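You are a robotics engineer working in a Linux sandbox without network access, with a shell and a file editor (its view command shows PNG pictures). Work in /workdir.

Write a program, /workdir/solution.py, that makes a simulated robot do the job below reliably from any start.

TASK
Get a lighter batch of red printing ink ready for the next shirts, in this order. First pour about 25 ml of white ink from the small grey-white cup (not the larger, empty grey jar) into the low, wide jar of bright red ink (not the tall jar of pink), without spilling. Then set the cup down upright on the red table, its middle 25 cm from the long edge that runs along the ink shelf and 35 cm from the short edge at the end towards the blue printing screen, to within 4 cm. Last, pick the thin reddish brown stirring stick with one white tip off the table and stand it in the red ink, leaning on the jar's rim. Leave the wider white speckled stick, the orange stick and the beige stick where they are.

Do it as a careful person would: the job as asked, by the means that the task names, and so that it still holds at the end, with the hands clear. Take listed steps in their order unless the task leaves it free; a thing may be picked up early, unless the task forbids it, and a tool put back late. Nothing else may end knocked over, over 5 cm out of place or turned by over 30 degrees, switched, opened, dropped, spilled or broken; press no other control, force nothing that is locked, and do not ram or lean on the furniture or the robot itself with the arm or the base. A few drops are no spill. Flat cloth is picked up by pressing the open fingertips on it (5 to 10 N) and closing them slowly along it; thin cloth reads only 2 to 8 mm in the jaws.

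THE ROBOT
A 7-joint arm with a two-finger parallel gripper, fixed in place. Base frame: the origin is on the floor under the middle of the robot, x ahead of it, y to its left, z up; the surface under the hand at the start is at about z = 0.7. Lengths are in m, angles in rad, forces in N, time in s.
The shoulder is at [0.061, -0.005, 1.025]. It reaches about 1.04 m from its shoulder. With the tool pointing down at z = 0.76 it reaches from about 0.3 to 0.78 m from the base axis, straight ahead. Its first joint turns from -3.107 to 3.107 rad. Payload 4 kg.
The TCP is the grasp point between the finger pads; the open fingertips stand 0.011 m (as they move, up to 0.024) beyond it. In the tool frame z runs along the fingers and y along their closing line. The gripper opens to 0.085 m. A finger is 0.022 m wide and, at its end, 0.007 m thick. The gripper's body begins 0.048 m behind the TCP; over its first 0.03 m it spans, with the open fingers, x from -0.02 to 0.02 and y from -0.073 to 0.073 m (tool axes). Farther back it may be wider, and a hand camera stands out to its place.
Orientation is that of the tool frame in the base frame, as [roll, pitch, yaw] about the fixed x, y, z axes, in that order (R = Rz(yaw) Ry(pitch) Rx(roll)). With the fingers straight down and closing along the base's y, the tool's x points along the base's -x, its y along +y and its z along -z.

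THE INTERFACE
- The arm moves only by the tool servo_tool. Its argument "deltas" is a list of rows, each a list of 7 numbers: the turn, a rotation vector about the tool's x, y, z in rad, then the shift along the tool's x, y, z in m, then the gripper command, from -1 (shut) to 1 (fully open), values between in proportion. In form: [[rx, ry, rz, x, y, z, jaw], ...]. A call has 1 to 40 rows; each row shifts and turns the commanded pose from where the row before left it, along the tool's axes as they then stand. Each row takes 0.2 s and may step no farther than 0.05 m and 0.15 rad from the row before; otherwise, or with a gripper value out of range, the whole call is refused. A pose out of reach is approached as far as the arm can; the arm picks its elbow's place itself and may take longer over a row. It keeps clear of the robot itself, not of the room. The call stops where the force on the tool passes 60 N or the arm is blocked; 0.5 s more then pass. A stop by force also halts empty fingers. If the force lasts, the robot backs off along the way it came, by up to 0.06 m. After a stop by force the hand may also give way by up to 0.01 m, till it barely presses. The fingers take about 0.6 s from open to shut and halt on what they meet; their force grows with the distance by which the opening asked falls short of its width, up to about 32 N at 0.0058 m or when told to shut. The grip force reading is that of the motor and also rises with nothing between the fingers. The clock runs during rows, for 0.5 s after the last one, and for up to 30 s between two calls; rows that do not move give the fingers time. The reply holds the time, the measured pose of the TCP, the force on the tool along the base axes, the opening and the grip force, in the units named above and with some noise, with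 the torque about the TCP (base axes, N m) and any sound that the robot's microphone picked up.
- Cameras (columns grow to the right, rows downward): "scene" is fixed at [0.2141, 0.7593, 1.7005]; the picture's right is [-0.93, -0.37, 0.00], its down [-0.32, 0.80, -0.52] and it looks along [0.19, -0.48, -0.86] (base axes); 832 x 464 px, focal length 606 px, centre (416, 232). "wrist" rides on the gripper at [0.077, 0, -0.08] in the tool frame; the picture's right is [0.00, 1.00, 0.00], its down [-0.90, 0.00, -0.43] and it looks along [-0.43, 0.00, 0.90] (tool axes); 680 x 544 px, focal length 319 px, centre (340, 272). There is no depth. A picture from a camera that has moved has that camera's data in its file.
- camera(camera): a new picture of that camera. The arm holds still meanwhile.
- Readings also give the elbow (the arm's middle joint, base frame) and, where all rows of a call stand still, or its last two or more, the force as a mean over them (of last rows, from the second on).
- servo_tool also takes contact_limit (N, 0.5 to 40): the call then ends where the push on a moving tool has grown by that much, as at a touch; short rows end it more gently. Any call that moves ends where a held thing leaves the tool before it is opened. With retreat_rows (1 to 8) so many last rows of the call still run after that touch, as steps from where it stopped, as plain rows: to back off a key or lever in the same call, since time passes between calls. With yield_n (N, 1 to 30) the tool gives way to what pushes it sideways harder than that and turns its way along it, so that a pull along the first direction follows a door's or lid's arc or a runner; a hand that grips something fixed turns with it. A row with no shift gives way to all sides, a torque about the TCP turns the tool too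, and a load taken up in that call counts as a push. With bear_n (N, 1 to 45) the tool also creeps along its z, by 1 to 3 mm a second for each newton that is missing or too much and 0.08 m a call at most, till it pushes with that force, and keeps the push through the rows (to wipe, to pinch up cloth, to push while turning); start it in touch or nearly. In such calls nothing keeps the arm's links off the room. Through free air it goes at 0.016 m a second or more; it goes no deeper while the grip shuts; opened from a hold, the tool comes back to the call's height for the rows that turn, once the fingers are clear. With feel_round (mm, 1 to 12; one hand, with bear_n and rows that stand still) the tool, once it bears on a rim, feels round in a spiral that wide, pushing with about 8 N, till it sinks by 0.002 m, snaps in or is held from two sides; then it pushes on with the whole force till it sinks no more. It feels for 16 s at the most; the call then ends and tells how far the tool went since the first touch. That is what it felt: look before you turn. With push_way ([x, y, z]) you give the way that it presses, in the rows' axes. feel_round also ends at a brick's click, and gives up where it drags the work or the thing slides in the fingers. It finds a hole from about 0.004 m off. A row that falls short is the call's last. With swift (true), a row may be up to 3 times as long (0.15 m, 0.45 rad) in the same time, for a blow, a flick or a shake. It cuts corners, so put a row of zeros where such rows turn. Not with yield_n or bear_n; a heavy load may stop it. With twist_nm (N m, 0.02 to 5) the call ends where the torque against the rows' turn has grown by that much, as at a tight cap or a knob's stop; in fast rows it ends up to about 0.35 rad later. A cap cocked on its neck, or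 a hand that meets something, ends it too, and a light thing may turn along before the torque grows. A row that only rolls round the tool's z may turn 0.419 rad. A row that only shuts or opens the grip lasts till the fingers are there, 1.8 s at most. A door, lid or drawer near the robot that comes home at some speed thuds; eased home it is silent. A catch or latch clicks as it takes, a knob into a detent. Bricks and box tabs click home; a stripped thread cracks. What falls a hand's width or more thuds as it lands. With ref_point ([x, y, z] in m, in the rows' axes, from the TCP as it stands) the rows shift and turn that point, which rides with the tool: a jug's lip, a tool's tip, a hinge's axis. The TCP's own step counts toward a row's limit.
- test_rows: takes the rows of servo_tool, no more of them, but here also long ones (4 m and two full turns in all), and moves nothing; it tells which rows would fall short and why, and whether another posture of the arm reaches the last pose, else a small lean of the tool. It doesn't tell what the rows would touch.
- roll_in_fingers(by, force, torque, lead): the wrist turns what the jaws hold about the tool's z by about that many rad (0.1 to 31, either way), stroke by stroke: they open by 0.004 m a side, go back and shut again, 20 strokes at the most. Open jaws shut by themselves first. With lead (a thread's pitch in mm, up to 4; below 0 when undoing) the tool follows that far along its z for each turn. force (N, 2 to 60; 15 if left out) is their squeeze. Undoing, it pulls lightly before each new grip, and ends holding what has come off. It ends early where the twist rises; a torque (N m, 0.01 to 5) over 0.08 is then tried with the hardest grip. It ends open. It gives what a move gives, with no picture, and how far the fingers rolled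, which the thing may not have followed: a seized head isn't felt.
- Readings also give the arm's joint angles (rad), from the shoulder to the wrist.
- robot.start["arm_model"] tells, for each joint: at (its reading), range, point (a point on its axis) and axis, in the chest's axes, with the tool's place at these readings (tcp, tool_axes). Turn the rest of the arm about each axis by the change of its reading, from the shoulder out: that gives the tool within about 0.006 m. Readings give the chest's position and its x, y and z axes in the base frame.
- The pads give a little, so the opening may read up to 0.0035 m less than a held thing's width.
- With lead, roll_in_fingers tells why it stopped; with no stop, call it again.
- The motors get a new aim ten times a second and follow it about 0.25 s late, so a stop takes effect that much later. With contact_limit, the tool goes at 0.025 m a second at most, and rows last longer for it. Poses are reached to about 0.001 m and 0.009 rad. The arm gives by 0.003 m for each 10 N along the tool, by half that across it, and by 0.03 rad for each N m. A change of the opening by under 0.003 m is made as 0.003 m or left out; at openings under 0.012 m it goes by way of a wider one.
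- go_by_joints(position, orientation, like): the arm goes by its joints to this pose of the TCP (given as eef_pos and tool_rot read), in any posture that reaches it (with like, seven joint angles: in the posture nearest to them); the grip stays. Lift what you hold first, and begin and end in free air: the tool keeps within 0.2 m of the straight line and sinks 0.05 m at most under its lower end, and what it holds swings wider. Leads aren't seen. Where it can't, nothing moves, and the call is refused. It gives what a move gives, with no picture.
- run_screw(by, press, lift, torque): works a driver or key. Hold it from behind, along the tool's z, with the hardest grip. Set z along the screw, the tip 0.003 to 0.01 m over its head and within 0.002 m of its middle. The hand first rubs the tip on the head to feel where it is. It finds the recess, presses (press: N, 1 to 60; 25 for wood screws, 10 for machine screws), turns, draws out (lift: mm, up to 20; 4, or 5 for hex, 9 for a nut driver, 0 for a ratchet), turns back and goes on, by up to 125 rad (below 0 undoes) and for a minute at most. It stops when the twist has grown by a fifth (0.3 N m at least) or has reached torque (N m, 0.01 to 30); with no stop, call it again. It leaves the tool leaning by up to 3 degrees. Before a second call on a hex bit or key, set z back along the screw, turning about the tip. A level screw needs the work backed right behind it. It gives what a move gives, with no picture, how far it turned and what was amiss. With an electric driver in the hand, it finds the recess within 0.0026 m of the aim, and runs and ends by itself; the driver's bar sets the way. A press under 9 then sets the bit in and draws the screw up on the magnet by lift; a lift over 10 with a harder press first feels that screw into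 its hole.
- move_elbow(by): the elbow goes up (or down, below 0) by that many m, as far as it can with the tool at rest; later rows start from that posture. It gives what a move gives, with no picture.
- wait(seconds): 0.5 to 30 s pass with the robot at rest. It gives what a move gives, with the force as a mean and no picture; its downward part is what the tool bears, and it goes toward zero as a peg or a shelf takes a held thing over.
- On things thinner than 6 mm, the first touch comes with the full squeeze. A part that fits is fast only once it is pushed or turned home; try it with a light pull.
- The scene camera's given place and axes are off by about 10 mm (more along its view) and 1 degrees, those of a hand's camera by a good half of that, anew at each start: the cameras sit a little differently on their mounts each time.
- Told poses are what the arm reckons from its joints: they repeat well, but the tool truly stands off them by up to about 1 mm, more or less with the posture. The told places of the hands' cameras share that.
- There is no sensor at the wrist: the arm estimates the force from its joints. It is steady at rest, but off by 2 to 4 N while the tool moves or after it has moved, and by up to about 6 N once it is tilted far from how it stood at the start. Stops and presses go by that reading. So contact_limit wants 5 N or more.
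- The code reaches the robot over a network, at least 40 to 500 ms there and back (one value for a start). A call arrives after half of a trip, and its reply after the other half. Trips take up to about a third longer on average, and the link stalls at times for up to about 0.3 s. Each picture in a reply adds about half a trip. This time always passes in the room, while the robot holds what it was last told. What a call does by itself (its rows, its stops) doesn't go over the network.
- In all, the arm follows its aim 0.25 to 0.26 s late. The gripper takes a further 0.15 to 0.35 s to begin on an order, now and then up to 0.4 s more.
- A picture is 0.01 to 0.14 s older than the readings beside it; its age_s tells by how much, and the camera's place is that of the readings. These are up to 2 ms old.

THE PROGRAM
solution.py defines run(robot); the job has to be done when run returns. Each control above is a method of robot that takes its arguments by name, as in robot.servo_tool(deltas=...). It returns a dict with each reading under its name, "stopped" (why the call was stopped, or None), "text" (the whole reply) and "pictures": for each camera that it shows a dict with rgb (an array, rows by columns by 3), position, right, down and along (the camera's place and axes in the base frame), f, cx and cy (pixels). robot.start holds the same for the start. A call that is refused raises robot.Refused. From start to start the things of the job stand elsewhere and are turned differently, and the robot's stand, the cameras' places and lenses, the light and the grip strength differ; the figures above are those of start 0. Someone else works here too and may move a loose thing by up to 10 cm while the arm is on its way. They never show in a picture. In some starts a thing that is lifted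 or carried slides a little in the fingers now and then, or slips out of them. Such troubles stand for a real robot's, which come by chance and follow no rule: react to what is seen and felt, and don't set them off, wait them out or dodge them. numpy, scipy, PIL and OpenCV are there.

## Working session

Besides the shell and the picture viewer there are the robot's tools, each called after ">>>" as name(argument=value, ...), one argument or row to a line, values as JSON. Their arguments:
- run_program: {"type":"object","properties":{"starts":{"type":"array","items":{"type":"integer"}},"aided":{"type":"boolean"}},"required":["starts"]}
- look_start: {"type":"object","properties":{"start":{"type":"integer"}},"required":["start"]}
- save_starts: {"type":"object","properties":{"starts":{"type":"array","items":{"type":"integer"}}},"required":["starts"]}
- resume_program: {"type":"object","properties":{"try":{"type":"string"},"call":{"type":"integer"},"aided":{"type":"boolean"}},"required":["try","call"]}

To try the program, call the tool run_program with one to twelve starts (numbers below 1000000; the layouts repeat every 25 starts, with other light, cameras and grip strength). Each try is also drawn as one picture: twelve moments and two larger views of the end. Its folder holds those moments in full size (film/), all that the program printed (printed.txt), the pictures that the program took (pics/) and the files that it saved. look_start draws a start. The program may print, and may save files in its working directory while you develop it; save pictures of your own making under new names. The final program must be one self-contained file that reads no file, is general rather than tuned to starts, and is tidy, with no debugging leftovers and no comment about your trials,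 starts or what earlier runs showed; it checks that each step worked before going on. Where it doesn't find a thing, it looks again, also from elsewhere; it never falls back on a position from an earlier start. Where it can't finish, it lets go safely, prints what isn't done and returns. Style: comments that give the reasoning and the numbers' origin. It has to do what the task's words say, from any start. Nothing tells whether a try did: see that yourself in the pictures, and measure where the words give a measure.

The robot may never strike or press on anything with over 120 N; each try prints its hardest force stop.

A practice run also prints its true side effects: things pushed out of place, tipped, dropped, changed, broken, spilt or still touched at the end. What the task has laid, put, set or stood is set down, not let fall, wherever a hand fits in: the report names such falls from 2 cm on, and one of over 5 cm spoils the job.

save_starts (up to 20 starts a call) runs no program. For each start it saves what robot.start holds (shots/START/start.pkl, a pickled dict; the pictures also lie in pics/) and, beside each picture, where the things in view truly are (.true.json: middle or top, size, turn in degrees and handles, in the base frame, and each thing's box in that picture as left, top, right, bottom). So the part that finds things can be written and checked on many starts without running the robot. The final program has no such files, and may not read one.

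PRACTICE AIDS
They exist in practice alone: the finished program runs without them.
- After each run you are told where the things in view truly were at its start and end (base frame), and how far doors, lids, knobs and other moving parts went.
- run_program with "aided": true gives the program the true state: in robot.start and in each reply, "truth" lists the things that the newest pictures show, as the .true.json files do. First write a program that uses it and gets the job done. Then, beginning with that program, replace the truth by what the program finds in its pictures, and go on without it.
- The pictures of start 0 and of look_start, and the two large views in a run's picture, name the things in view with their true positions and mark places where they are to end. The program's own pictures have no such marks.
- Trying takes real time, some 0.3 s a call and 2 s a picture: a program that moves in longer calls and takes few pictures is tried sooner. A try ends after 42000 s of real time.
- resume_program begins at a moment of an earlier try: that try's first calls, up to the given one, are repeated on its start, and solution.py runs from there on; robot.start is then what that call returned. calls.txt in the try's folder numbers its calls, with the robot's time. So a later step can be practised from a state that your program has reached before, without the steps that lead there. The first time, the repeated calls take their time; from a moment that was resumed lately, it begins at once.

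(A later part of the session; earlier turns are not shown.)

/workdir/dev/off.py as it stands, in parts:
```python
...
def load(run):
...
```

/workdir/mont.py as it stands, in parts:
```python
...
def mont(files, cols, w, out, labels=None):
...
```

```bash
cd /workdir; for s in 51 56 58; do echo == $s; grep -v -E "see:|choose|search" runs/019_start$s/trace.txt | tail -32; done; cat mont.py; cat dev/off.py
```

```text
== 51
[49.8] calibrate: ('mount', [1.9, -2.1, 0.1], [-0.24, 0.62, -0.11], [-0.3, 2.3, 1.1], [-0.5, 2.0, 0.7])
[49.8] find_spot: ('uv', [116.4, 143.2], 'half', [591.3, 308.6])
[85.2] check_cup: ('hold', [-0.6, -0.9, -20.6], 'ml', np.float64(143.9), 'w', 0.0793, 19.9, ([-0.5, 1.6, 0.5], 0))
[88.8] check_cup: ('hold', [-0.6, -0.9, -20.4], 'ml', np.float64(144.1), 'w', 0.0793, 19.2, ([-0.1, 2.3, 0.2], 0))
[94.0] check_cup: ('hold', [0.0, -1.1, -20.7], 'ml', np.float64(143.5), 'w', 0.0793, 19.4, ([-0.0, 1.9, 1.0], 0))
[99.5] watch_tipped_cup: ('runny', 'tilt', 55.28, 'true', 55, [-0.4, -0.4, -19.7], 0.0793)
[101.2] watch_tipped_cup: ('runny', 'tilt', 66.97, 'true', 66, [-0.1, -0.6, -19.8], 0.0793)
[102.7] watch_tipped_cup: ('runny', 'tilt', 68.36, 'true', 68, [-0.2, -0.4, -19.5], 0.0793)
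[104.5] watch_tipped_cup: ('runny', 'tilt', 68.25, 'true', 68, [-0.2, -0.5, -19.6], 0.0793)
[111.0] drain: (True, 'aim', 68.57, 'fill', np.float64(143.9))
[116.9] check_cup: ('hold', [0.2, -0.9, -20.4], 'ml', np.float64(127.2), 'w', 0.0793, 20.1, ([-0.5, 1.4, 0.1], 1))
[123.3] check_cup: ('hold', [-0.3, -1.3, -20.8], 'ml', np.float64(126.5), 'w', 0.0793, 20.1, ([0.2, 1.9, 0.3], 1))
[128.9] watch_tipped_cup: ('paste', 'tilt', 53.47, 'true', 55, [-0.6, -0.0, -19.9], 0.0793)
[130.9] watch_tipped_cup: ('paste', 'tilt', 74.88, 'true', 77, [-0.7, -0.1, -19.9], 0.0793)
[132.3] watch_tipped_cup: ('paste', 'tilt', 76.16, 'true', 78, [-0.7, -0.3, -19.6], 0.0793)
[134.1] watch_tipped_cup: ('paste', 'tilt', 76.09, 'true', 78, [-0.7, -0.5, -19.9], 0.0793)
[135.8] watch_tipped_cup: ('paste', 'tilt', 76.09, 'true', 78, [-0.6, -0.5, -19.8], 0.0793)
[140.6] drain: (True, 'aim', 76.4, 'fill', np.float64(143.9))
[146.8] check_cup: ('hold', [-0.3, -1.2, -20.6], 'ml', None, 'w', 0.0793, 19.6, ([0.7, 2.4, 0.5], 3))
== 56
[51.6] calibrate: ('mount', [-3.9, 0.1, -4.3], [0.08, 0.57, 0.25], [-0.3, -2.2, 0.1], [-0.5, -2.2, 0.5])
[51.6] find_spot: ('uv', [120.6, 141.8], 'half', [592.0, 309.4])
[84.0] check_cup: ('hold', [-0.8, 1.6, -20.3], 'ml', np.float64(119.9), 'w', 0.0784, 25.8, ([-0.3, -2.6, -0.2], 0))
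[87.0] check_cup: ('hold', [-0.6, 1.3, -20.3], 'ml', np.float64(120.2), 'w', 0.0784, 25.8, ([-0.4, -2.3, 0.2], 0))
[91.9] check_cup: ('hold', [-2.8, 1.7, -20.4], 'ml', np.float64(119.1), 'w', 0.0784, 26.3, ([-1.2, -1.4, 0.5], 0))
[96.3] watch_tipped_cup: ('runny', 'tilt', 54.67, 'true', 55, [-2.5, 1.5, -21.2], 0.0784)
[97.7] watch_tipped_cup: ('runny', 'tilt', 70.81, 'true', 71, [-1.6, 1.1, -21.2], 0.0784)
[98.7] watch_tipped_cup: ('runny', 'tilt', 72.56, 'true', 73, [-1.5, 0.4, -21.6], 0.0784)
[100.0] watch_tipped_cup: ('runny', 'tilt', 72.47, 'true', 73, [-1.6, 0.4, -21.7], 0.0784)
[101.3] watch_tipped_cup: ('runny', 'tilt', 72.47, 'true', 73, [-1.5, 0.4, -21.7], 0.0784)
[102.6] watch_tipped_cup: ('runny', 'tilt', 72.47, 'true', 73, [-1.6, 0.4, -21.6], 0.0784)
[107.3] drain: (True, 'aim', 72.42, 'fill', np.float64(119.9))
[112.7] check_cup: ('hold', [-2.5, 1.6, -20.2], 'ml', np.float64(102.7), 'w', 0.0784, 25.3, ([-0.7, -2.2, 0.2], 0))
[118.3] check_cup: ('hold', [-2.5, 1.4, -20.4], 'ml', np.float64(102.4), 'w', 0.0784, 25.5, ([-0.2, -1.8, -0.2], 0))
[122.8] watch_tipped_cup: ('paste', 'tilt', 54.06, 'true', 56, [-2.3, 1.0, -21.8], 0.0784)
[124.6] watch_tipped_cup: ('paste', 'tilt', 80.35, 'true', 82, [-1.9, 0.8, -21.5], 0.0784)
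[125.6] watch_tipped_cup: ('paste', 'tilt', 81.79, 'true', 83, [-1.4, 0.2, -21.6], 0.0784)
[126.8] watch_tipped_cup: ('paste', 'tilt', 81.64, 'true', 83, [-1.5, 0.3, -21.6], 0.0784)
[128.1] watch_tipped_cup: ('paste', 'tilt', 81.64, 'true', 83, [-1.4, 0.4, -21.6], 0.0784)
[129.3] watch_tipped_cup: ('paste', 'tilt', 81.64, 'true', 83, [-1.4, 0.4, -21.6], 0.0784)
[134.2] drain: (True, 'aim', 81.8, 'fill', np.float64(119.9))
[139.8] check_cup: ('hold', [-2.4, 1.5, -19.9], 'ml', None, 'w', 0.0784, 26.2, ([-0.7, -2.8, -0.0], 2))
== 58
[50.1] calibrate: ('mount', [-5.0, 3.3, 1.6], [0.05, -0.12, -0.19], [1.4, -0.5, -0.3], [1.3, -1.3, -0.1])
[50.1] find_spot: ('uv', [120.5, 135.2], 'half', [590.9, 304.7])
[85.5] check_cup: ('hold', [0.0, -0.0, -21.3], 'ml', np.float64(112.6), 'w', 0.0792, 24.4, ([0.5, -0.7, -0.4], 0))
[93.0] stop in take_cup/check_cup/put_back/feel: stopped in row 4: the force on the tool changed by as much a [0.3669, 0.1996, 0.7974]
[130.5] check_cup: ('hold', [0.8, -0.2, -20.4], 'ml', np.float64(113.4), 'w', 0.0772, 25.0, ([0.8, -1.1, -0.5], 0))
[133.8] check_cup: ('hold', [0.9, -0.5, -20.1], 'ml', np.float64(113.5), 'w', 0.0772, 25.2, ([0.6, -1.1, -0.8], 0))
[137.1] check_cup: ('hold', [1.9, 0.7, -15.2], 'ml', np.float64(115.8), 'w', 0.0772, 24.9, ([1.2, -0.8, -0.6], 3))
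[142.4] watch_tipped_cup: ('paste', 'tilt', 55.2, 'true', 55, [2.4, 0.3, -16.4], 0.0772)
[144.3] watch_tipped_cup: ('paste', 'tilt', 78.01, 'true', 78, [3.2, -0.2, -16.2], 0.0772)
[145.7] watch_tipped_cup: ('paste', 'tilt', 81.96, 'true', 82, [3.4, -0.7, -16.2], 0.0772)
[147.2] watch_tipped_cup: ('paste', 'tilt', 82.09, 'true', 82, [3.6, -0.3, -16.2], 0.0772)
[148.8] watch_tipped_cup: ('paste', 'tilt', 82.09, 'true', 82, [3.5, -0.3, -16.2], 0.0772)
[154.0] drain: (True, 'aim', 82.0, 'fill', np.float64(113.4))
[159.9] check_cup: ('hold', [2.8, 0.2, -15.2], 'ml', None, 'w', 0.0772, 24.9, ([1.2, -1.0, -1.0], 0))
import sys, cv2, numpy as np, json
def mont(files, cols, w, out, labels=None):
    ims=[]
    for i,f in enumerate(files):
        im=cv2.imread(f) if isinstance(f,str) else f
        s=w/im.shape[1]
        im=cv2.resize(im,None,fx=s,fy=s,interpolation=cv2.INTER_AREA if s<1 else cv2.INTER_CUBIC)
        cv2.putText(im,str(labels[i]) if labels is not None else str(i),(5,22),0,0.7,(0,255,255),2)
        ims.append(im)
    h=max(i.shape[0] for i in ims)
    ims=[np.pad(i,((0,h-i.shape[0]),(0,w-i.shape[1]),(0,0))) for i in ims]
    while len(ims)%cols: ims.append(np.zeros_like(ims[0]))
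    cv2.imwrite(out,np.vstack([np.hstack(ims[i:i+cols]) for i in range(0,len(ims),cols)]))
import pickle,sys,time,glob,os
exec(''.join(open(f).read() for f in sorted(glob.glob('/workdir/src/*.py'))),globals())
def load(run):
    L=pickle.load(open(f'/workdir/runs/{run}/log.pkl','rb')); m=np.zeros(6); V=[]; S=[]; last=None
    for t,d in L:
        if 'eef_pos' in d: last=d
        for c,p in d.get('pictures',{}).items():
            v=View(p,m if c=='wrist' else np.zeros(6)); v.tag=t; v.read=last; v.truth=d.get('truth')
            if c=='wrist':
                R=Rotation.from_euler('xyz',last['tool_rot']).as_matrix(); p0=np.array(last['eef_pos']); v.tool=Pose(p0,R)
                hide_hand(v,p0,R,last['gripper_width'])
                V.append(v)
            else: S.append(v)
    return V,S,m
def first_truth(V,S):
    T={}
    for v in S+V:
        for t in v.truth or []: T.setdefault((t['name'],tuple(t.get('size',(0,0,0)))),t)
    D={k[0]:t for k,t in T.items() if k[0]!='stirring stick' or k[1][2]==0.215}
    tb=D['folding table']; y=rad(tb['yaw']); O=np.array(tb['top']); A=np.array([heading(y),heading(y+np.pi/2),UP])
    return T,D,O,A
def calib(V,D,m):
    sight={ves:[r for r in [find_rim(v,ves,at_height(D[n]['centre'],0.7+ves.height),0.03) for v in V[1:10]] if r] for ves,n in ((CUP,'white mixing cup'),(JAR,'red ink jar'))}
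    m[:],c,ms=solve_mount(sight); return c
def cached(r):
    out=[]
    for d in pickle.load(open(f'/workdir/v/c_{r}.pkl','rb')):
        v=View(dict(rgb=d['rgb'],position=d['place'],right=d['axes'][:,0],down=d['axes'][:,1],along=d['axes'][:,2],f=d['f'],cx=d['mid'][0]+.5,cy=d['mid'][1]+.5),d['mount'])
        v.tool=Pose(*d['tool']); v.tag=d['tag']; v.true=d['true']; v.i=d['i']; v.t=d['t']; v.w=d['w']; hide_hand(v,*v.tool,d['w']); out.append(v)
    return out
```

```bash
cd /workdir; for s in 53 54; do echo == $s; head -30 runs/019_start$s/trace.txt; done; ls runs/019_start51/pics | head -80
```

```text
== 53
[13.7] search: ('cup', True, [285.3, 208.7, 0.0])
[13.7] search: ('red jar', True, [-2.6, 5.4, 0.0])
[17.6] see: ('red jar', 10.5, [-10.5, -1.6, 0.0])
[23.6] see: ('red jar', 10.8, [-7.5, 8.8, 0.0])
[33.0] see: ('red jar', 18.6, [-3.1, -9.3, 0.0])
[39.1] see: ('cup', None, [285.3, 208.7, 0.0])
[43.3] see: ('cup', None, [285.3, 208.7, 0.0])
[51.8] see: ('cup', None, [285.3, 208.7, 0.0])
[68.6] search: ('cup', True, [285.4, 209.3, 0.0])
[68.6] search: ('red jar', True, [-0.5, 4.0, 0.0])
[72.4] see: ('red jar', 11.4, [-10.6, -1.3, 0.0])
[78.3] see: ('red jar', 10.5, [-7.5, 8.7, 0.0])
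[87.7] see: ('red jar', 18.9, [-3.2, -9.7, 0.0])
[93.8] see: ('cup', None, [285.4, 209.3, 0.0])
[98.0] see: ('cup', None, [285.4, 209.3, 0.0])
[106.5] see: ('cup', None, [285.4, 209.3, 0.0])
[123.2] search: ('cup', True, [287.4, 210.6, 0.0])
[123.2] search: ('red jar', True, [-2.6, 5.3, 0.0])
[126.9] see: ('red jar', 10.6, [-10.4, -1.8, 0.0])
[132.9] see: ('red jar', 11.1, [-7.3, 8.9, 0.0])
[142.3] see: ('red jar', 18.9, [-3.2, -9.5, 0.0])
[148.3] see: ('cup', None, [287.4, 210.6, 0.0])
[152.5] see: ('cup', None, [287.4, 210.6, 0.0])
[161.0] see: ('cup', None, [287.4, 210.6, 0.0])
[177.8] search: ('cup', True, [287.4, 210.1, 0.0])
[177.8] search: ('red jar', True, [-2.5, 4.8, 0.0])
[181.7] see: ('red jar', 10.2, [-10.5, -1.4, 0.0])
[187.7] see: ('red jar', 10.7, [-7.3, 8.8, 0.0])
[197.1] see: ('red jar', 18.8, [-3.3, -9.5, 0.0])
[203.2] see: ('cup', None, [287.4, 210.1, 0.0])
== 54
[13.0] search: ('cup', True, [0.8, -13.5, 0.0])
[13.0] search: ('red jar', True, [-1.8, -10.4, 0.0])
[17.7] see: ('red jar', 5.5, [3.1, -7.9, 0.0])
[22.1] see: ('red jar', 6.6, [-3.0, -10.5, 0.0])
[29.6] see: ('red jar', 12.2, [5.1, -1.4, 0.0])
[33.6] see: ('cup', 8.6, [5.1, -6.1, 0.0])
[37.7] see: ('cup', 6.9, [-0.4, -10.2, 0.0])
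[44.8] see: ('cup', 12.2, [5.2, 0.6, 0.0])
[44.8] calibrate: ('mount', [-5.7, 2.9, -7.4], [0.58, -0.48, -0.32], [-1.3, -1.1, -1.1], [-1.8, -1.4, -0.6])
[72.8] search: ('cup', True, [-1.1, -1.3, 0.0])
[72.8] search: ('red jar', True, [-1.8, -1.9, 0.0])
[80.6] see: ('red jar', 0.7, [-1.7, -1.3, 0.0])
[85.1] see: ('red jar', 0.1, [-1.8, -1.2, 0.0])
[92.7] see: ('red jar', 0.1, [-1.8, -1.1, 0.0])
[96.6] see: ('cup', 0.4, [-1.2, -0.9, 0.0])
[100.7] see: ('cup', 0.3, [-1.0, -1.1, 0.0])
[107.8] see: ('cup', 0.4, [-1.4, -1.0, 0.0])
[107.8] calibrate: ('mount', [-5.7, 3.0, -7.8], [0.61, -0.5, -0.31], [-1.2, -1.0, -0.2], [-1.8, -1.2, 0.1])
[142.2] search: ('cup', True, [-1.3, -1.0, 0.0])
[142.2] search: ('red jar', True, [-2.1, -1.6, 0.0])
[153.8] see: ('red jar', 0.8, [-1.3, -1.7, 0.0])
[158.3] see: ('red jar', 0.6, [-1.8, -1.3, 0.0])
[165.8] see: ('red jar', 0.2, [-1.6, -1.2, 0.0])
[169.8] see: ('cup', 0.3, [-1.1, -0.8, 0.0])
[173.9] see: ('cup', 0.2, [-1.2, -1.0, 0.0])
[181.0] see: ('cup', 0.5, [-1.5, -0.7, 0.0])
[181.0] calibrate: ('mount', [-5.8, 3.0, -7.7], [0.62, -0.48, -0.31], [-1.2, -0.9, -0.3], [-1.7, -1.2, -0.1])
[216.8] search: ('cup', True, [-2.3, -0.8, 0.0])
[216.8] search: ('red jar', True, [-2.5, -0.9, 0.0])
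[232.8] see: ('red jar', 0.7, [-1.8, -1.1, 0.0])
000_scene.json
000_scene.png
000_wrist.json
000_wrist.png
003_wrist.json
003_wrist.png
005_wrist.json
005_wrist.png
008_wrist.json
008_wrist.png
010_wrist.json
010_wrist.png
013_wrist.json
013_wrist.png
016_wrist.json
016_wrist.png
019_wrist.json
019_wrist.png
021_wrist.json
021_wrist.png
024_wrist.json
024_wrist.png
027_wrist.json
027_wrist.png
030_wrist.json
030_wrist.png
033_wrist.json
033_wrist.png
036_wrist.json
036_wrist.png
039_wrist.json
039_wrist.png
044_wrist.json
044_wrist.png
046_wrist.json
046_wrist.png
050_wrist.json
050_wrist.png
051_wrist.json
051_wrist.png
053_wrist.json
053_wrist.png
056_wrist.json
056_wrist.png
058_wrist.json
058_wrist.png
060_wrist.json
060_wrist.png
062_wrist.json
062_wrist.png
067_wrist.json
067_wrist.png
071_wrist.json
071_wrist.png
077_wrist.json
077_wrist.png
078_wrist.json
078_wrist.png
080_wrist.json
080_wrist.png
082_wrist.json
082_wrist.png
085_wrist.json
085_wrist.png
087_wrist.json
087_wrist.png
089_wrist.json
089_wrist.png
091_wrist.json
091_wrist.png
095_wrist.json
095_wrist.png
098_wrist.json
098_wrist.png
```

```bash
cd /workdir; python - <<'E'
from mont import mont
import glob
for s in (51,56):
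    f=sorted(glob.glob(f'runs/019_start{s}/pics/*wrist.png'))[-16:]
    mont(f,4,450,f'v/a{s}.png',[x[-13:-10] for x in f])
f=sorted(glob.glob('runs/019_start53/pics/*.png'))[:6]+sorted(glob.glob('runs/019_start54/pics/*.png'))[:6]
mont(f,4,480,'v/b.png',[x[-13:-4] for x in f])
E
```

```text
(no output)
```

View /workdir/v/a51.png

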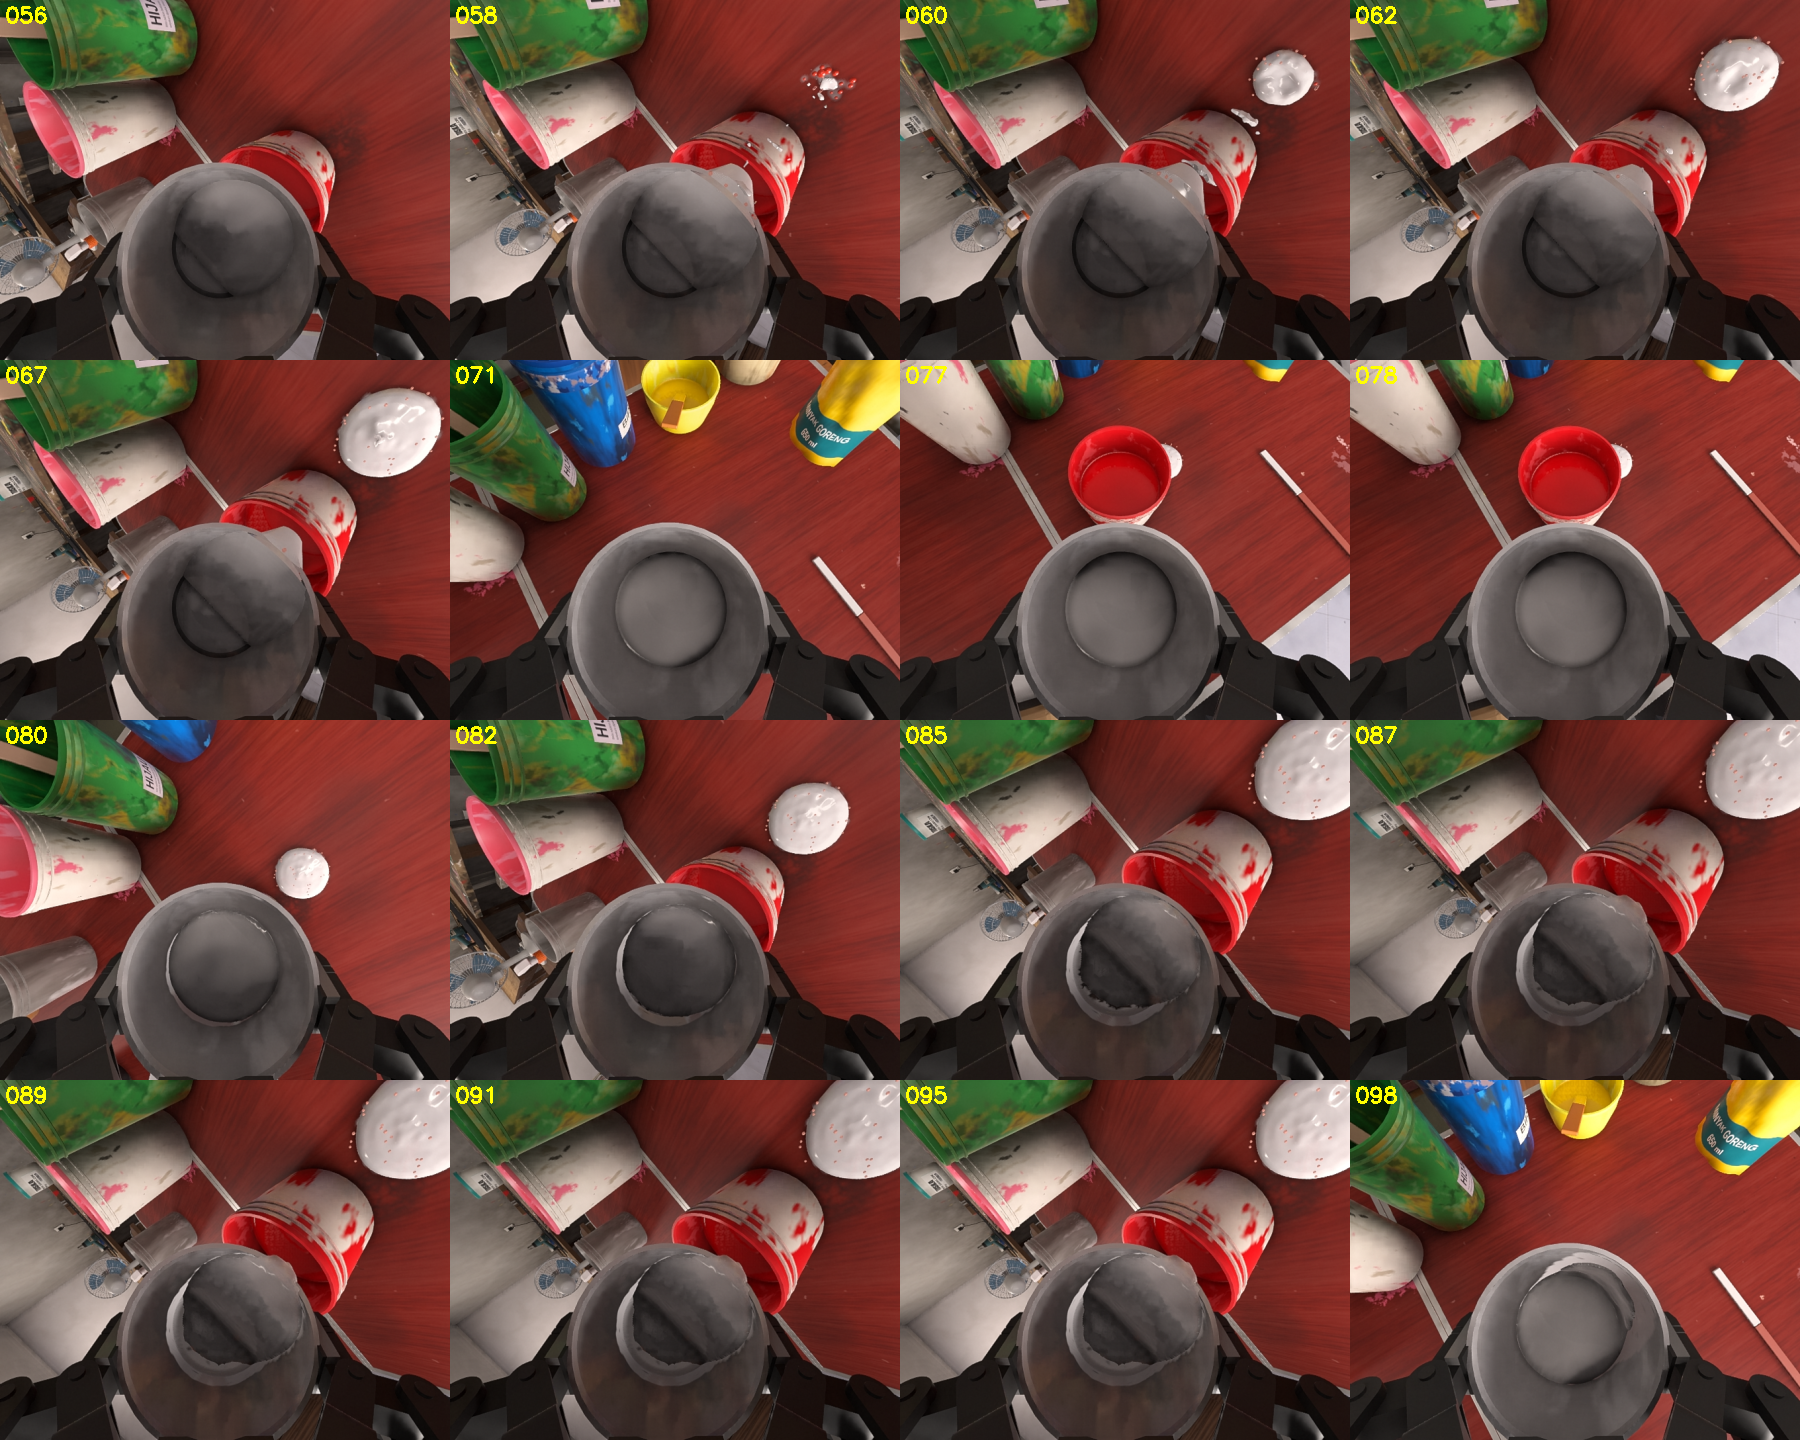

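View /workdir/v/b.png

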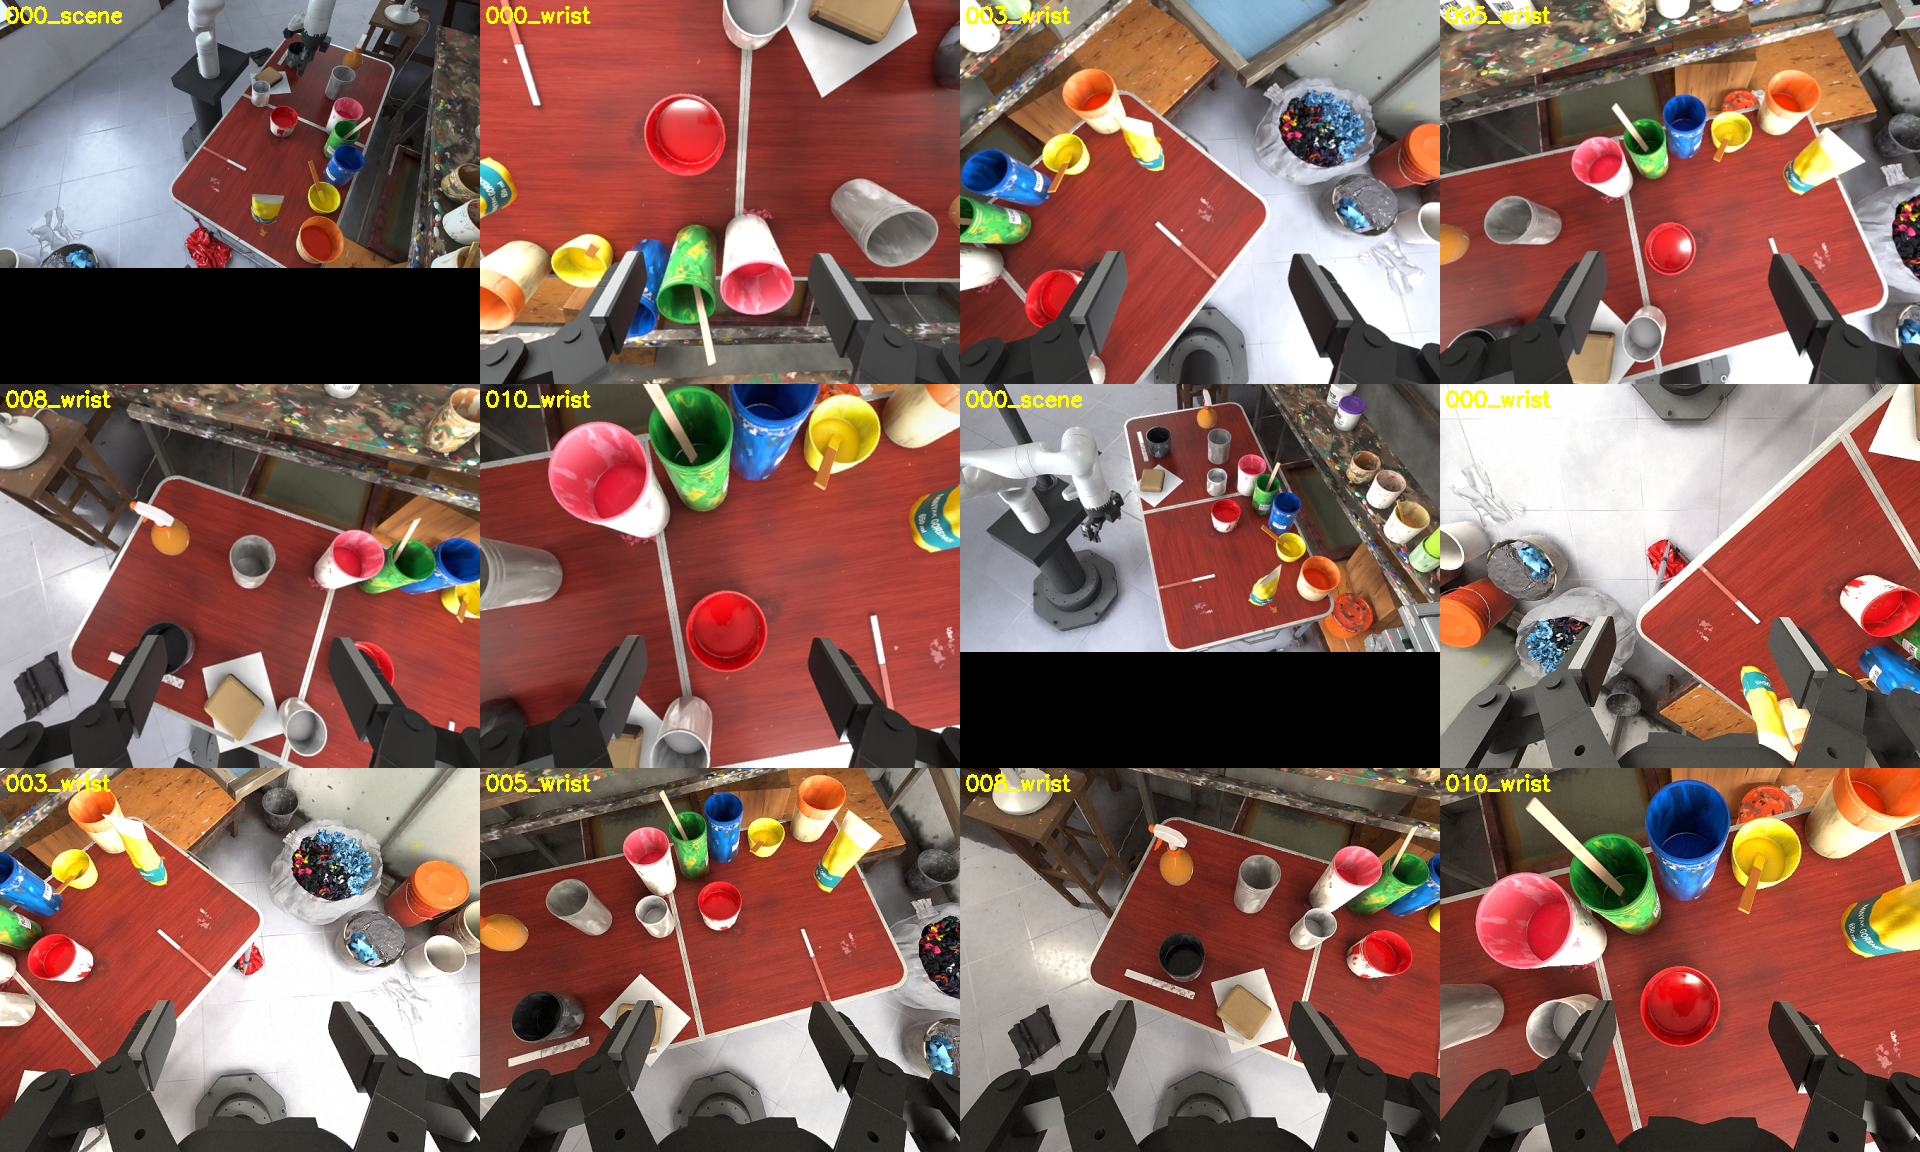

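```bash
cd /workdir; python - <<'E'
from mont import mont
import glob,cv2
ims=[];lab=[]
for s in (51,56,55,57,52,50):
    f=sorted(glob.glob(f'runs/019_start{s}/pics/*wrist.png'))
    import pickle
    L=pickle.load(open(f'runs/019_start{s}/log.pkl','rb'))
    P=[(t,d) for t,d in L if 'wrist' in d.get('pictures',{})]
    idx=[i for i,(t,d) in enumerate(P) if 'watch' in t and 'drain' not in t][-1]
    sel=[idx-1,idx,idx+1,idx+2,idx+3,len(P)-2]
    for i in sel:
        ims.append(cv2.cvtColor(P[i][1]['pictures']['wrist']['rgb'],cv2.COLOR_RGB2BGR)[180:544,140:540].copy()); lab.append(f'{s} {P[i][1].get("t")}')
mont(ims,6,320,'v/a.png',lab)
E
```

```text
(no output)
```

View /workdir/v/a.png

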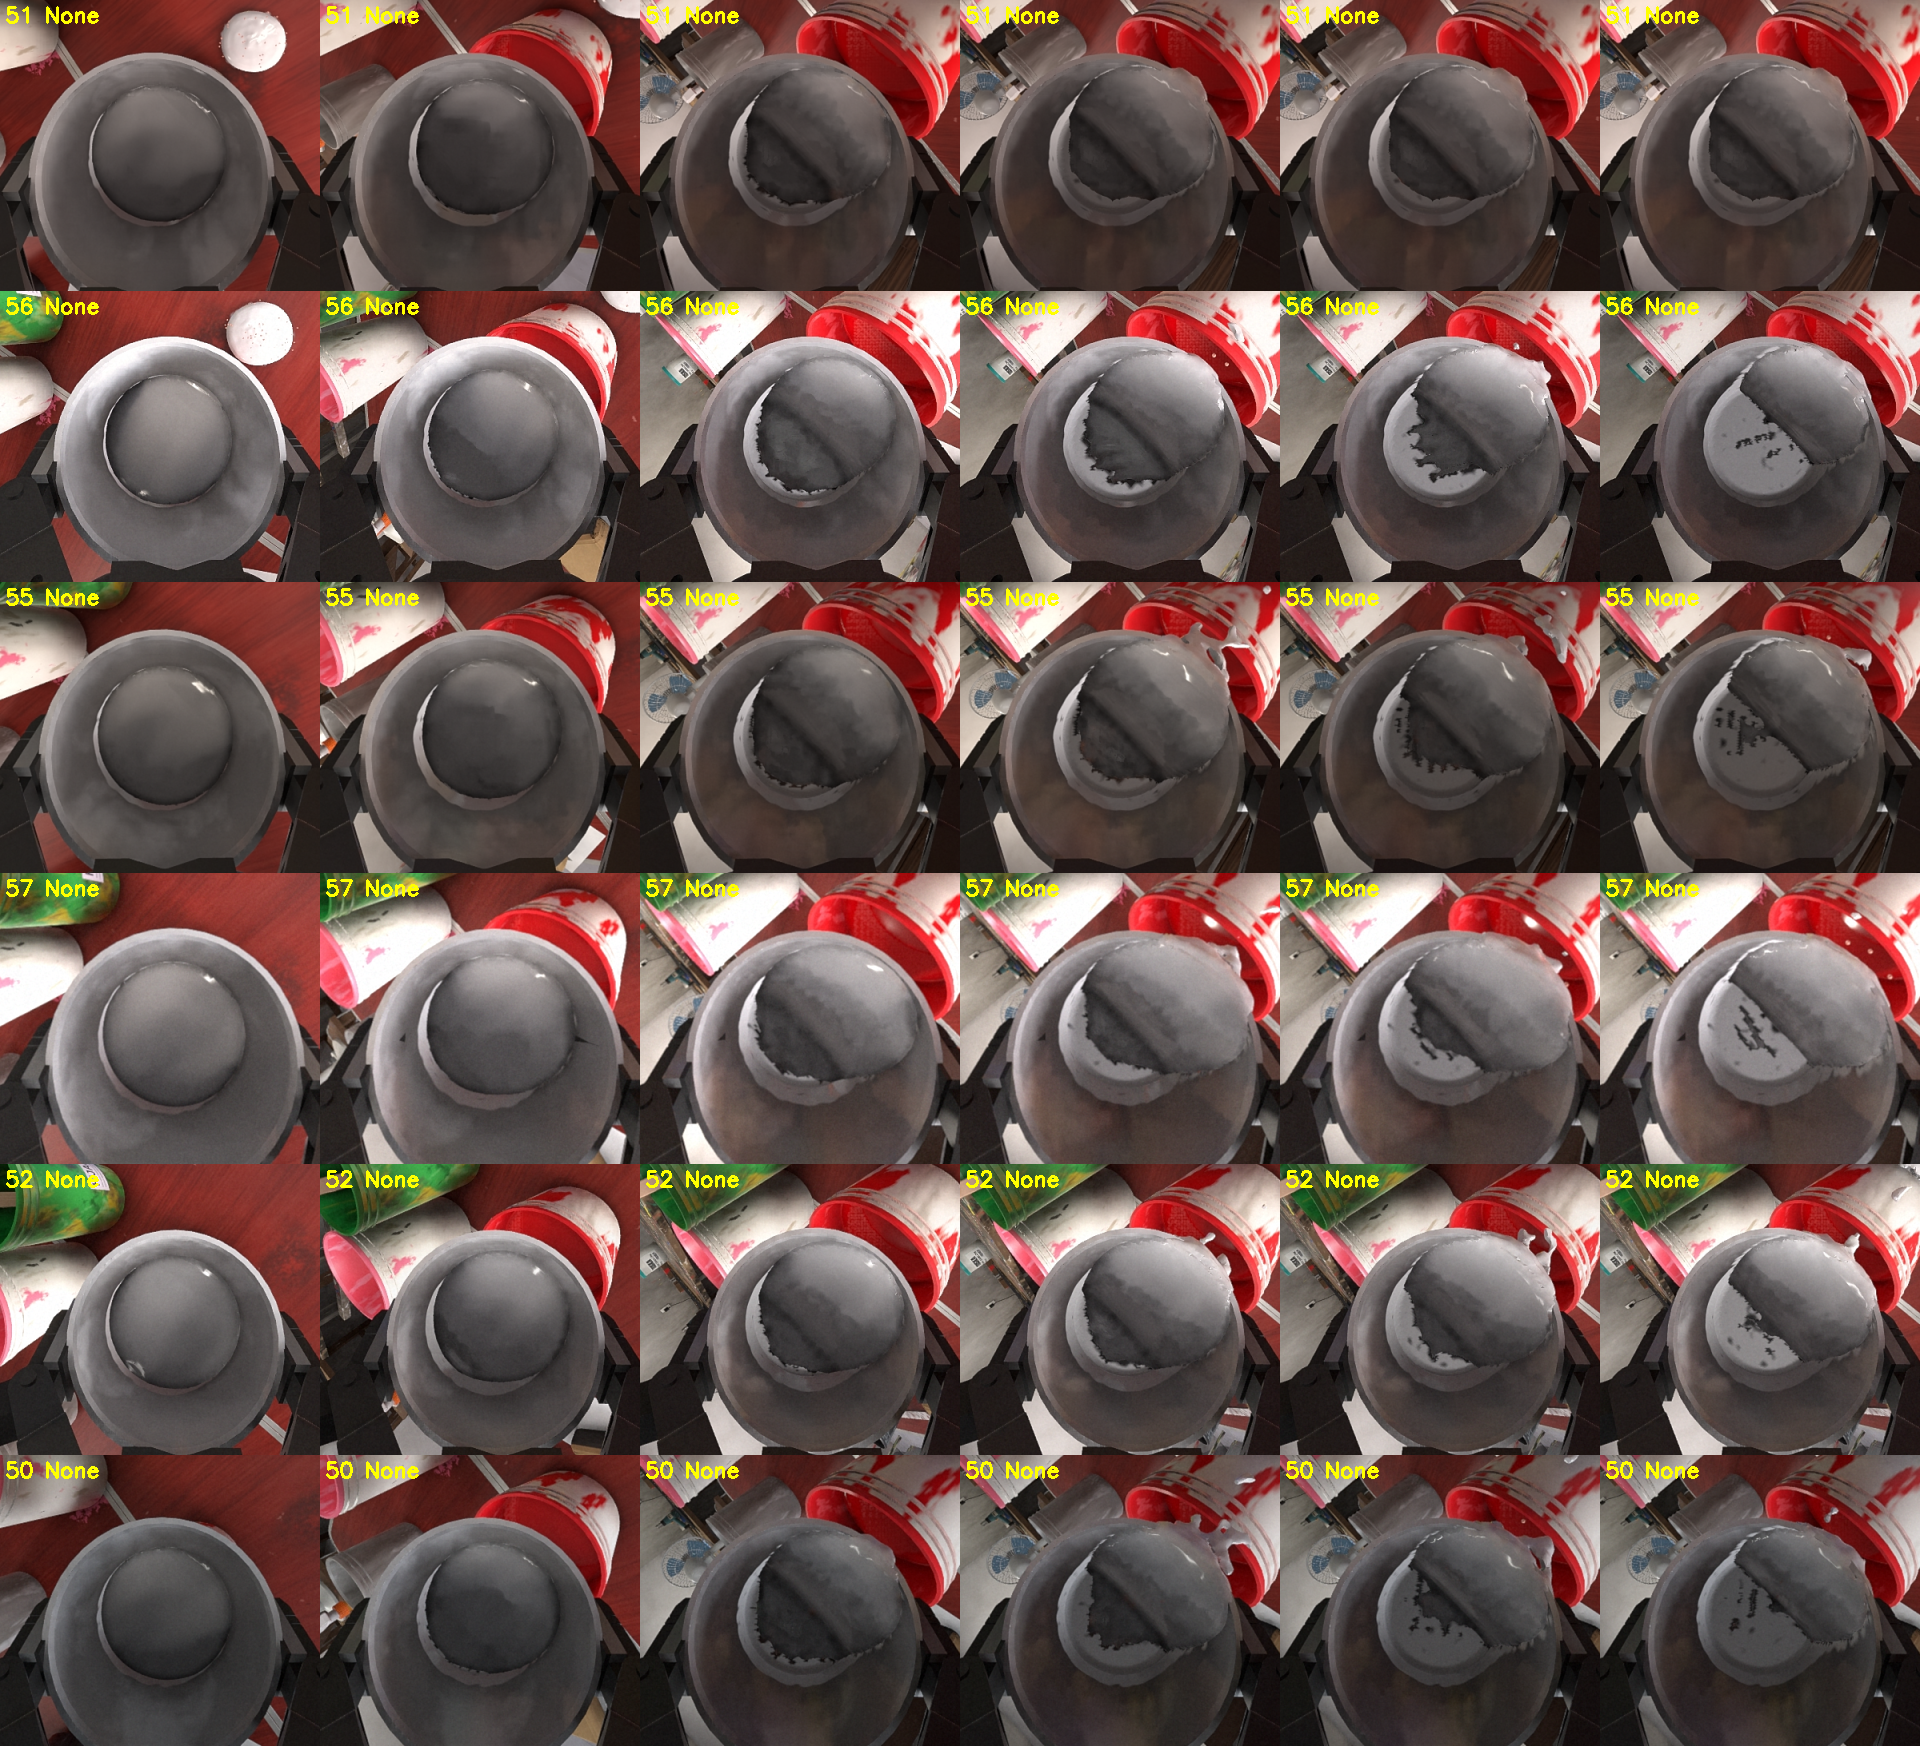

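```bash
cd /workdir; ls runs | tr '\n' ' '; ls runs/018_* | head -20; for r in runs/01[6-8]*; do echo $r; cat $r/printed.txt | cut -c1-160 | head -4; done; cat t49.py | head -60
```

```text
002_start1 003_start0 004_start0 005_start0 006_start0 007_start1 007_start3 007_start4 007_start6 007_start8 007_start9 008_start1 008_start4 008_start6 009_start0 009_start10 009_start11 009_start12 009_start2 009_start3 009_start4 009_start5 009_start6 009_start7 009_start8 009_start9 010_start0 010_start3 010_start4 011_start0 011_start27 011_start3 011_start31 011_start5 011_start7 012_start0 012_start7 013_start27 013_start4 014_start0 014_start26 015_start0 015_start1 016_start0 016_start1 016_start26 016_start27 017_start2 017_start3 017_start4 017_start5 017_start6 017_start7 017_start8 017_start9 018_start1 018_start3 018_start5 018_start6 018_start8 018_start9 019_start50 019_start51 019_start52 019_start53 019_start54 019_start55 019_start56 019_start57 019_start58 019_start59 runs/018_start1:
calls.txt
film
film.png
log.pkl
pics
printed.txt
solution.py
trace.txt

runs/018_start3:
calls.txt
film
film.png
log.pkl
pics
printed.txt
solution.py
trace.txt

runs/016_start0
real 106
fill 155.3 onset 75.42 at 116.2
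tilt 80.18 true 80 F [(1.3, -1.12), (2.9, -1.03), (4.6, -0.97), (6.3, -0.94), (8.0, -0.91)]
real 784
runs/016_start1
real 106
fill 155.5 onset 74.49 at 110.4
tilt 79.2 true 79 F [(1.2, -2.22), (2.8, -2.12), (4.3, -2.05), (5.9, -1.99), (7.5, -1.94), (9.0, -1.92)]
real 790
runs/016_start26
real 105
fill 166.6 onset 66.24 at 101.0
tilt 71.13 true 71 F [(1.2, -1.59), (2.8, -1.49), (4.4, -1.45), (6.0, -1.43), (7.5, -1.41), (9.1, -1.4)]
real 352
runs/016_start27
real 102
fill 144.4 onset 78.66 at 103.1
tilt 83.72 true 84 F [(1.1, -1.8), (2.4, -1.69), (3.7, -1.63), (5.0, -1.57), (6.4, -1.52), (7.7, -1.48), (9.0, -1.43)]
real 742
runs/017_start2
fill 162.0 brim 55.8 onset 55.92
tilt 65.06 F 1.2:0 2.3:0 3.5:1 4.6:-1 5.7:1 6.8:5 8.0:2
real 551
end at 112.3 calls 54 low elbow 1.2591
runs/017_start3
fill 148.2 brim 57.7 onset 76.4
tilt 80.94 F 1.1:0 2.3:-4 3.4:0 4.6:1 5.8:-2 6.9:-4 8.0:0
real 692
end at 133.3 calls 74 low elbow 1.285
runs/017_start4
fill 153.3 brim 57.0 onset 57.0
tilt 66.14 F 1.2:0 2.4:0 3.6:-2 4.9:-2 6.2:-4 7.5:-3
real 559
end at 119.2 calls 53 low elbow 1.1849
runs/017_start5
fill 160.7 brim 55.9 onset 76.22
tilt 80.71 F 1.1:0 2.2:10 3.3:15
real 892
end at 116.7 calls 74 low elbow 1.1509
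runs/017_start6
fill 129.9 brim 60.3 onset 75.2
tilt 79.53 F 1.3:0 2.5:6 3.7:8 4.9:10 6.1:12
real 410
end at 127.6 calls 66 low elbow 1.251
runs/017_start7
fill 165.5 brim 55.3 onset 55.46
tilt 64.47 F 1.2:0 2.4:-2 3.6:1 4.8:6 5.9:7 7.1:4
real 522
end at 113.9 calls 51 low elbow 1.2871
runs/017_start8
fill 153.0 brim 57.0 onset 71.88
tilt 76.36 F 1.3:0 2.6:4 4.0:5 5.3:7 6.6:7 7.9:10
real 427
end at 134.6 calls 67 low elbow 1.1981
runs/017_start9
fill 162.7 brim 55.7 onset 75.41
tilt 80.23 F 1.3:0 2.6:10 4.0:17
real 870
end at 133.8 calls 72 low elbow 1.2451
runs/018_start1
Setback: the arm did not get there (stopped in row 8: the held thing left the tool; the commanded pose is now the measured one).
Setback: the arm did not get there (stopped in row 8: the held thing left the tool; the commanded pose is now the measured one).
fill 155.3 brim 56.7 tilt 76.6 true 72 grip 36.7 F 1.1:0 2.7:14 4.1:18 5.7:21 7.1:23 8.6:23
real 710
runs/018_start3
fill 148.2 brim 57.7 tilt 80.5 true 81 grip 20.8 F 1.1:0 2.3:10 3.6:15 4.9:21 6.1:24 7.4:30 8.7:28
real 1027
end at 126.8 calls 60 low elbow 1.186
runs/018_start5
fill 160.3 brim 56.0 tilt 77.8 true 78 grip 26.4 F 1.0:0 2.1:9 3.3:16 4.4:20 5.6:24 6.7:30 7.8:32 8.9:34
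real 1004
end at 115.5 calls 62 low elbow 1.1122
runs/018_start6
fill 130.5 brim 60.2 tilt 78.5 true 78 grip 22.0 F 1.2:0 2.6:0 4.1:-1 5.5:-2 7.0:-1 8.4:-4
real 515
end at 126.3 calls 58 low elbow 1.1151
runs/018_start8
fill 153.4 brim 56.9 tilt 78.3 true 76 grip 22.4 F 1.2:0 2.9:6 4.6:13 6.3:21 8.0:26
real 996
end at 128.8 calls 56 low elbow 1.103
runs/018_start9
fill 160.1 brim 56.0 tilt 73.6 true 73 grip 32.1 F 1.2:0 2.9:-2 4.5:1 6.2:5 8.0:9
real 980
end at 125.9 calls 56 low elbow 1.175
exec(open('dev/off.py').read())
def coarse(view, up, var, off):
    image = np.log(cv2.GaussianBlur(view.rgb, (0, 0), 0.7) + 30)
    outward = heading(rad(np.arange(-140, 141, 3.0)))
    outward = outward[outward @ up > -0.8]
    middles = np.mgrid[-16:17, -4:5, -32:9:2].reshape(3, -1).T * 0.0005 + off
    def d(radius, g=0.0006):
        a,b=(view.sample(image, middles[:, None] + (radius + o) * outward) for o in (-g, g)); return np.linalg.norm(b-a,axis=-1)
    o,i=d(CUP.radius),d(CUP_BORE); T=lambda x,k: np.tanh(x/k).mean(1)
    mid=d(CUP.radius-0.00125,0.0005)
    S={'base':T(o,.2)+T(i,.2),'k.4':T(o,.4)+T(i,.4),'o.4i.1':T(o,.4)+T(i,.1),'o.3i.1/2':T(o,.3)+T(i,.1)/2,'o.3i.1':T(o,.3)+T(i,.1),'band.5':T(o,.3)+T(i,.2)-.5*T(mid,.2),'prod':T(o,.2)*T(i,.2)}
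    out={}
    for k,s in S.items():
        middle=middles[s.argmax()]
        points = middle + (CUP.radius + np.linspace(-0.0015, 0.0015, 31))[:, None] * outward[:, None]
        slope = ndimage.gaussian_filter1d(view.sample(view.rgb, points), 3, axis=1, order=1)
        edge = points[np.arange(len(points)), np.linalg.norm(slope, axis=-1).argmax(1)]
        out[k]=circle_through(view, view.project(edge), CUP.radius, middle)
    return out
from collections import Counter
C=Counter(); rng=np.random.default_rng(0); F=[]
for r in sys.argv[1:]:
    V=cached(r); hold=None; fill=135
    for v in V:
        if hold is None:
            way=bearing(v.tool.axes[:,1])+np.pi/2; hold=relative(v.tool,Pose(v.tool.place+0.021*UP,turn(way*UP)))
        ax=v.tool.axes@hold.axes.T; cup=Pose(v.tool.place-ax@hold.place,ax)
        upr='check_cup' in v.tag
        c,k=seat_of_cup(v,cup,ink_level if upr else lambda *a: ink_mark(*a,fill))
        if upr and k: fill=k if '_run_code' not in v.tag else fill
        if c is not None and (upr or abs(np.degrees(np.arccos(c.axes[2,2]))-v.true['tilt'])<1.5): cup=c; hold=relative(v.tool,c)
        for rep in range(2):
            C['n']+=1
            for k,(m,fit) in coarse(v.seen_from(cup),UP@cup.axes,0,rng.uniform(-.0005,.0005,3)).items():
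                bad=np.linalg.norm(m)>0.0015; C[k]+=bad
                if k=="o.4i.1": F.append((bad,fit)); bad and print(r,v.i,np.round(m*1e3,1),round(fit,2))
print(dict(C)); F=np.array(F); print('fit good pct',np.percentile(F[F[:,0]==0,1],[0,2,10,50]).round(2),'bad',F[F[:,0]==1,1].round(2))
```

```bash
cd /workdir; for s in 51 55 52 57; do echo == $s; python - <<E
import pickle,numpy as np
L=pickle.load(open('runs/019_start$s/log.pkl','rb'))
i0=[i for i,(t,d) in enumerate(L) if t.endswith('pour/tip/move') or 'tip' in t][0]
for t,d in L[i0:]:
    n,kw=d['call']
    if n!='camera': print(n[:5],len(kw.get('deltas',[])) or kw.get('seconds'),d['t'],end=' | ')
    else: print('cam',end=' | ')
print()
E
done; grep -n -A32 "def start_flow" dev/src_before_pour/e_job.py
```

```text
== 51
servo 10 97.6 | cam | servo 4 99.5 | cam | servo 2 101.2 | cam | servo 1 102.7 | cam | wait 0.5 104.5 | cam | wait 0.5 106.3 | wait 3.9000000000000057 111.0 | cam | servo 10 114.2 | wait 2 116.9 | cam | wait 1 119.3 | servo 1 120.2 | servo 11 123.3 | cam | cam | servo 10 127.0 | cam | servo 4 128.9 | cam | servo 4 130.9 | cam | servo 1 132.3 | cam | wait 0.5 134.1 | cam | wait 0.5 135.8 | cam | wait 0.5 137.4 | wait 2.5 140.6 | cam | servo 12 144.1 | wait 2 146.8 | cam | 
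== 55
servo 10 92.2 | cam | servo 4 93.7 | cam | servo 4 95.4 | cam | servo 1 96.3 | cam | wait 0.5 97.7 | cam | wait 0.5 98.9 | cam | wait 0.5 100.2 | cam | wait 0.5 101.6 | wait 2.8000000000000114 104.9 | cam | servo 12 108.1 | wait 2 110.7 | cam | 
== 52
servo 10 89.3 | cam | servo 4 90.8 | cam | servo 3 92.2 | cam | servo 1 93.4 | cam | wait 0.5 94.8 | cam | wait 0.5 96.2 | cam | wait 0.5 97.6 | wait 3.6000000000000085 101.8 | cam | servo 11 104.6 | wait 2 107.2 | cam | 
== 57
servo 10 89.8 | cam | servo 4 91.4 | cam | servo 4 93.3 | cam | servo 1 95.2 | cam | wait 0.5 96.6 | cam | wait 0.5 98.0 | cam | wait 0.5 99.3 | wait 3.0 102.9 | cam | servo 12 106.2 | wait 2 108.8 | cam | 
374:    def start_flow(self, plan):
375-        """Tip in small steps until ink comes over the lip, then on to where it runs well."""
376-        brim = brim_tilt(self.fill)
377-        tilt = dry = brim
378-        self.tip(plan, tilt)
379-        while not self.ink_runs():
380-            if tilt > rad(90):
381-                raise Retry("no ink comes over the lip")
382-            dry, step = self.cup_tilt(), rad(2 if tilt < brim + rad(15) else 1)
383-            self.nudge(plan, tilt, tilt + step)
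384-            tilt += step
385-        onset = (dry + self.cup_tilt()) / 2
386-        self.nudge(plan, tilt, onset + rad(4.5 if onset > brim + rad(14) else 9))
387-        return onset
388-
389-    def drain(self):
390-        self.arm.wait(5)
391-
392-    def pour(self):
393-        if self.poured:
394-            return
395-        if self.load is not CUP:
396-            self.take_cup()
397-        plan = self.reach_jar()
398-        if not self.fill:
399-            raise Retry("the white ink's level cannot be made out")
400-        try:
401-            self.tip(plan, rad(30))
402-            self.confirm(JAR, 0.008)
403-            self.start_flow(plan)
404-            self.poured = DOSE_ML
405-            self.drain()
406-        finally:
```

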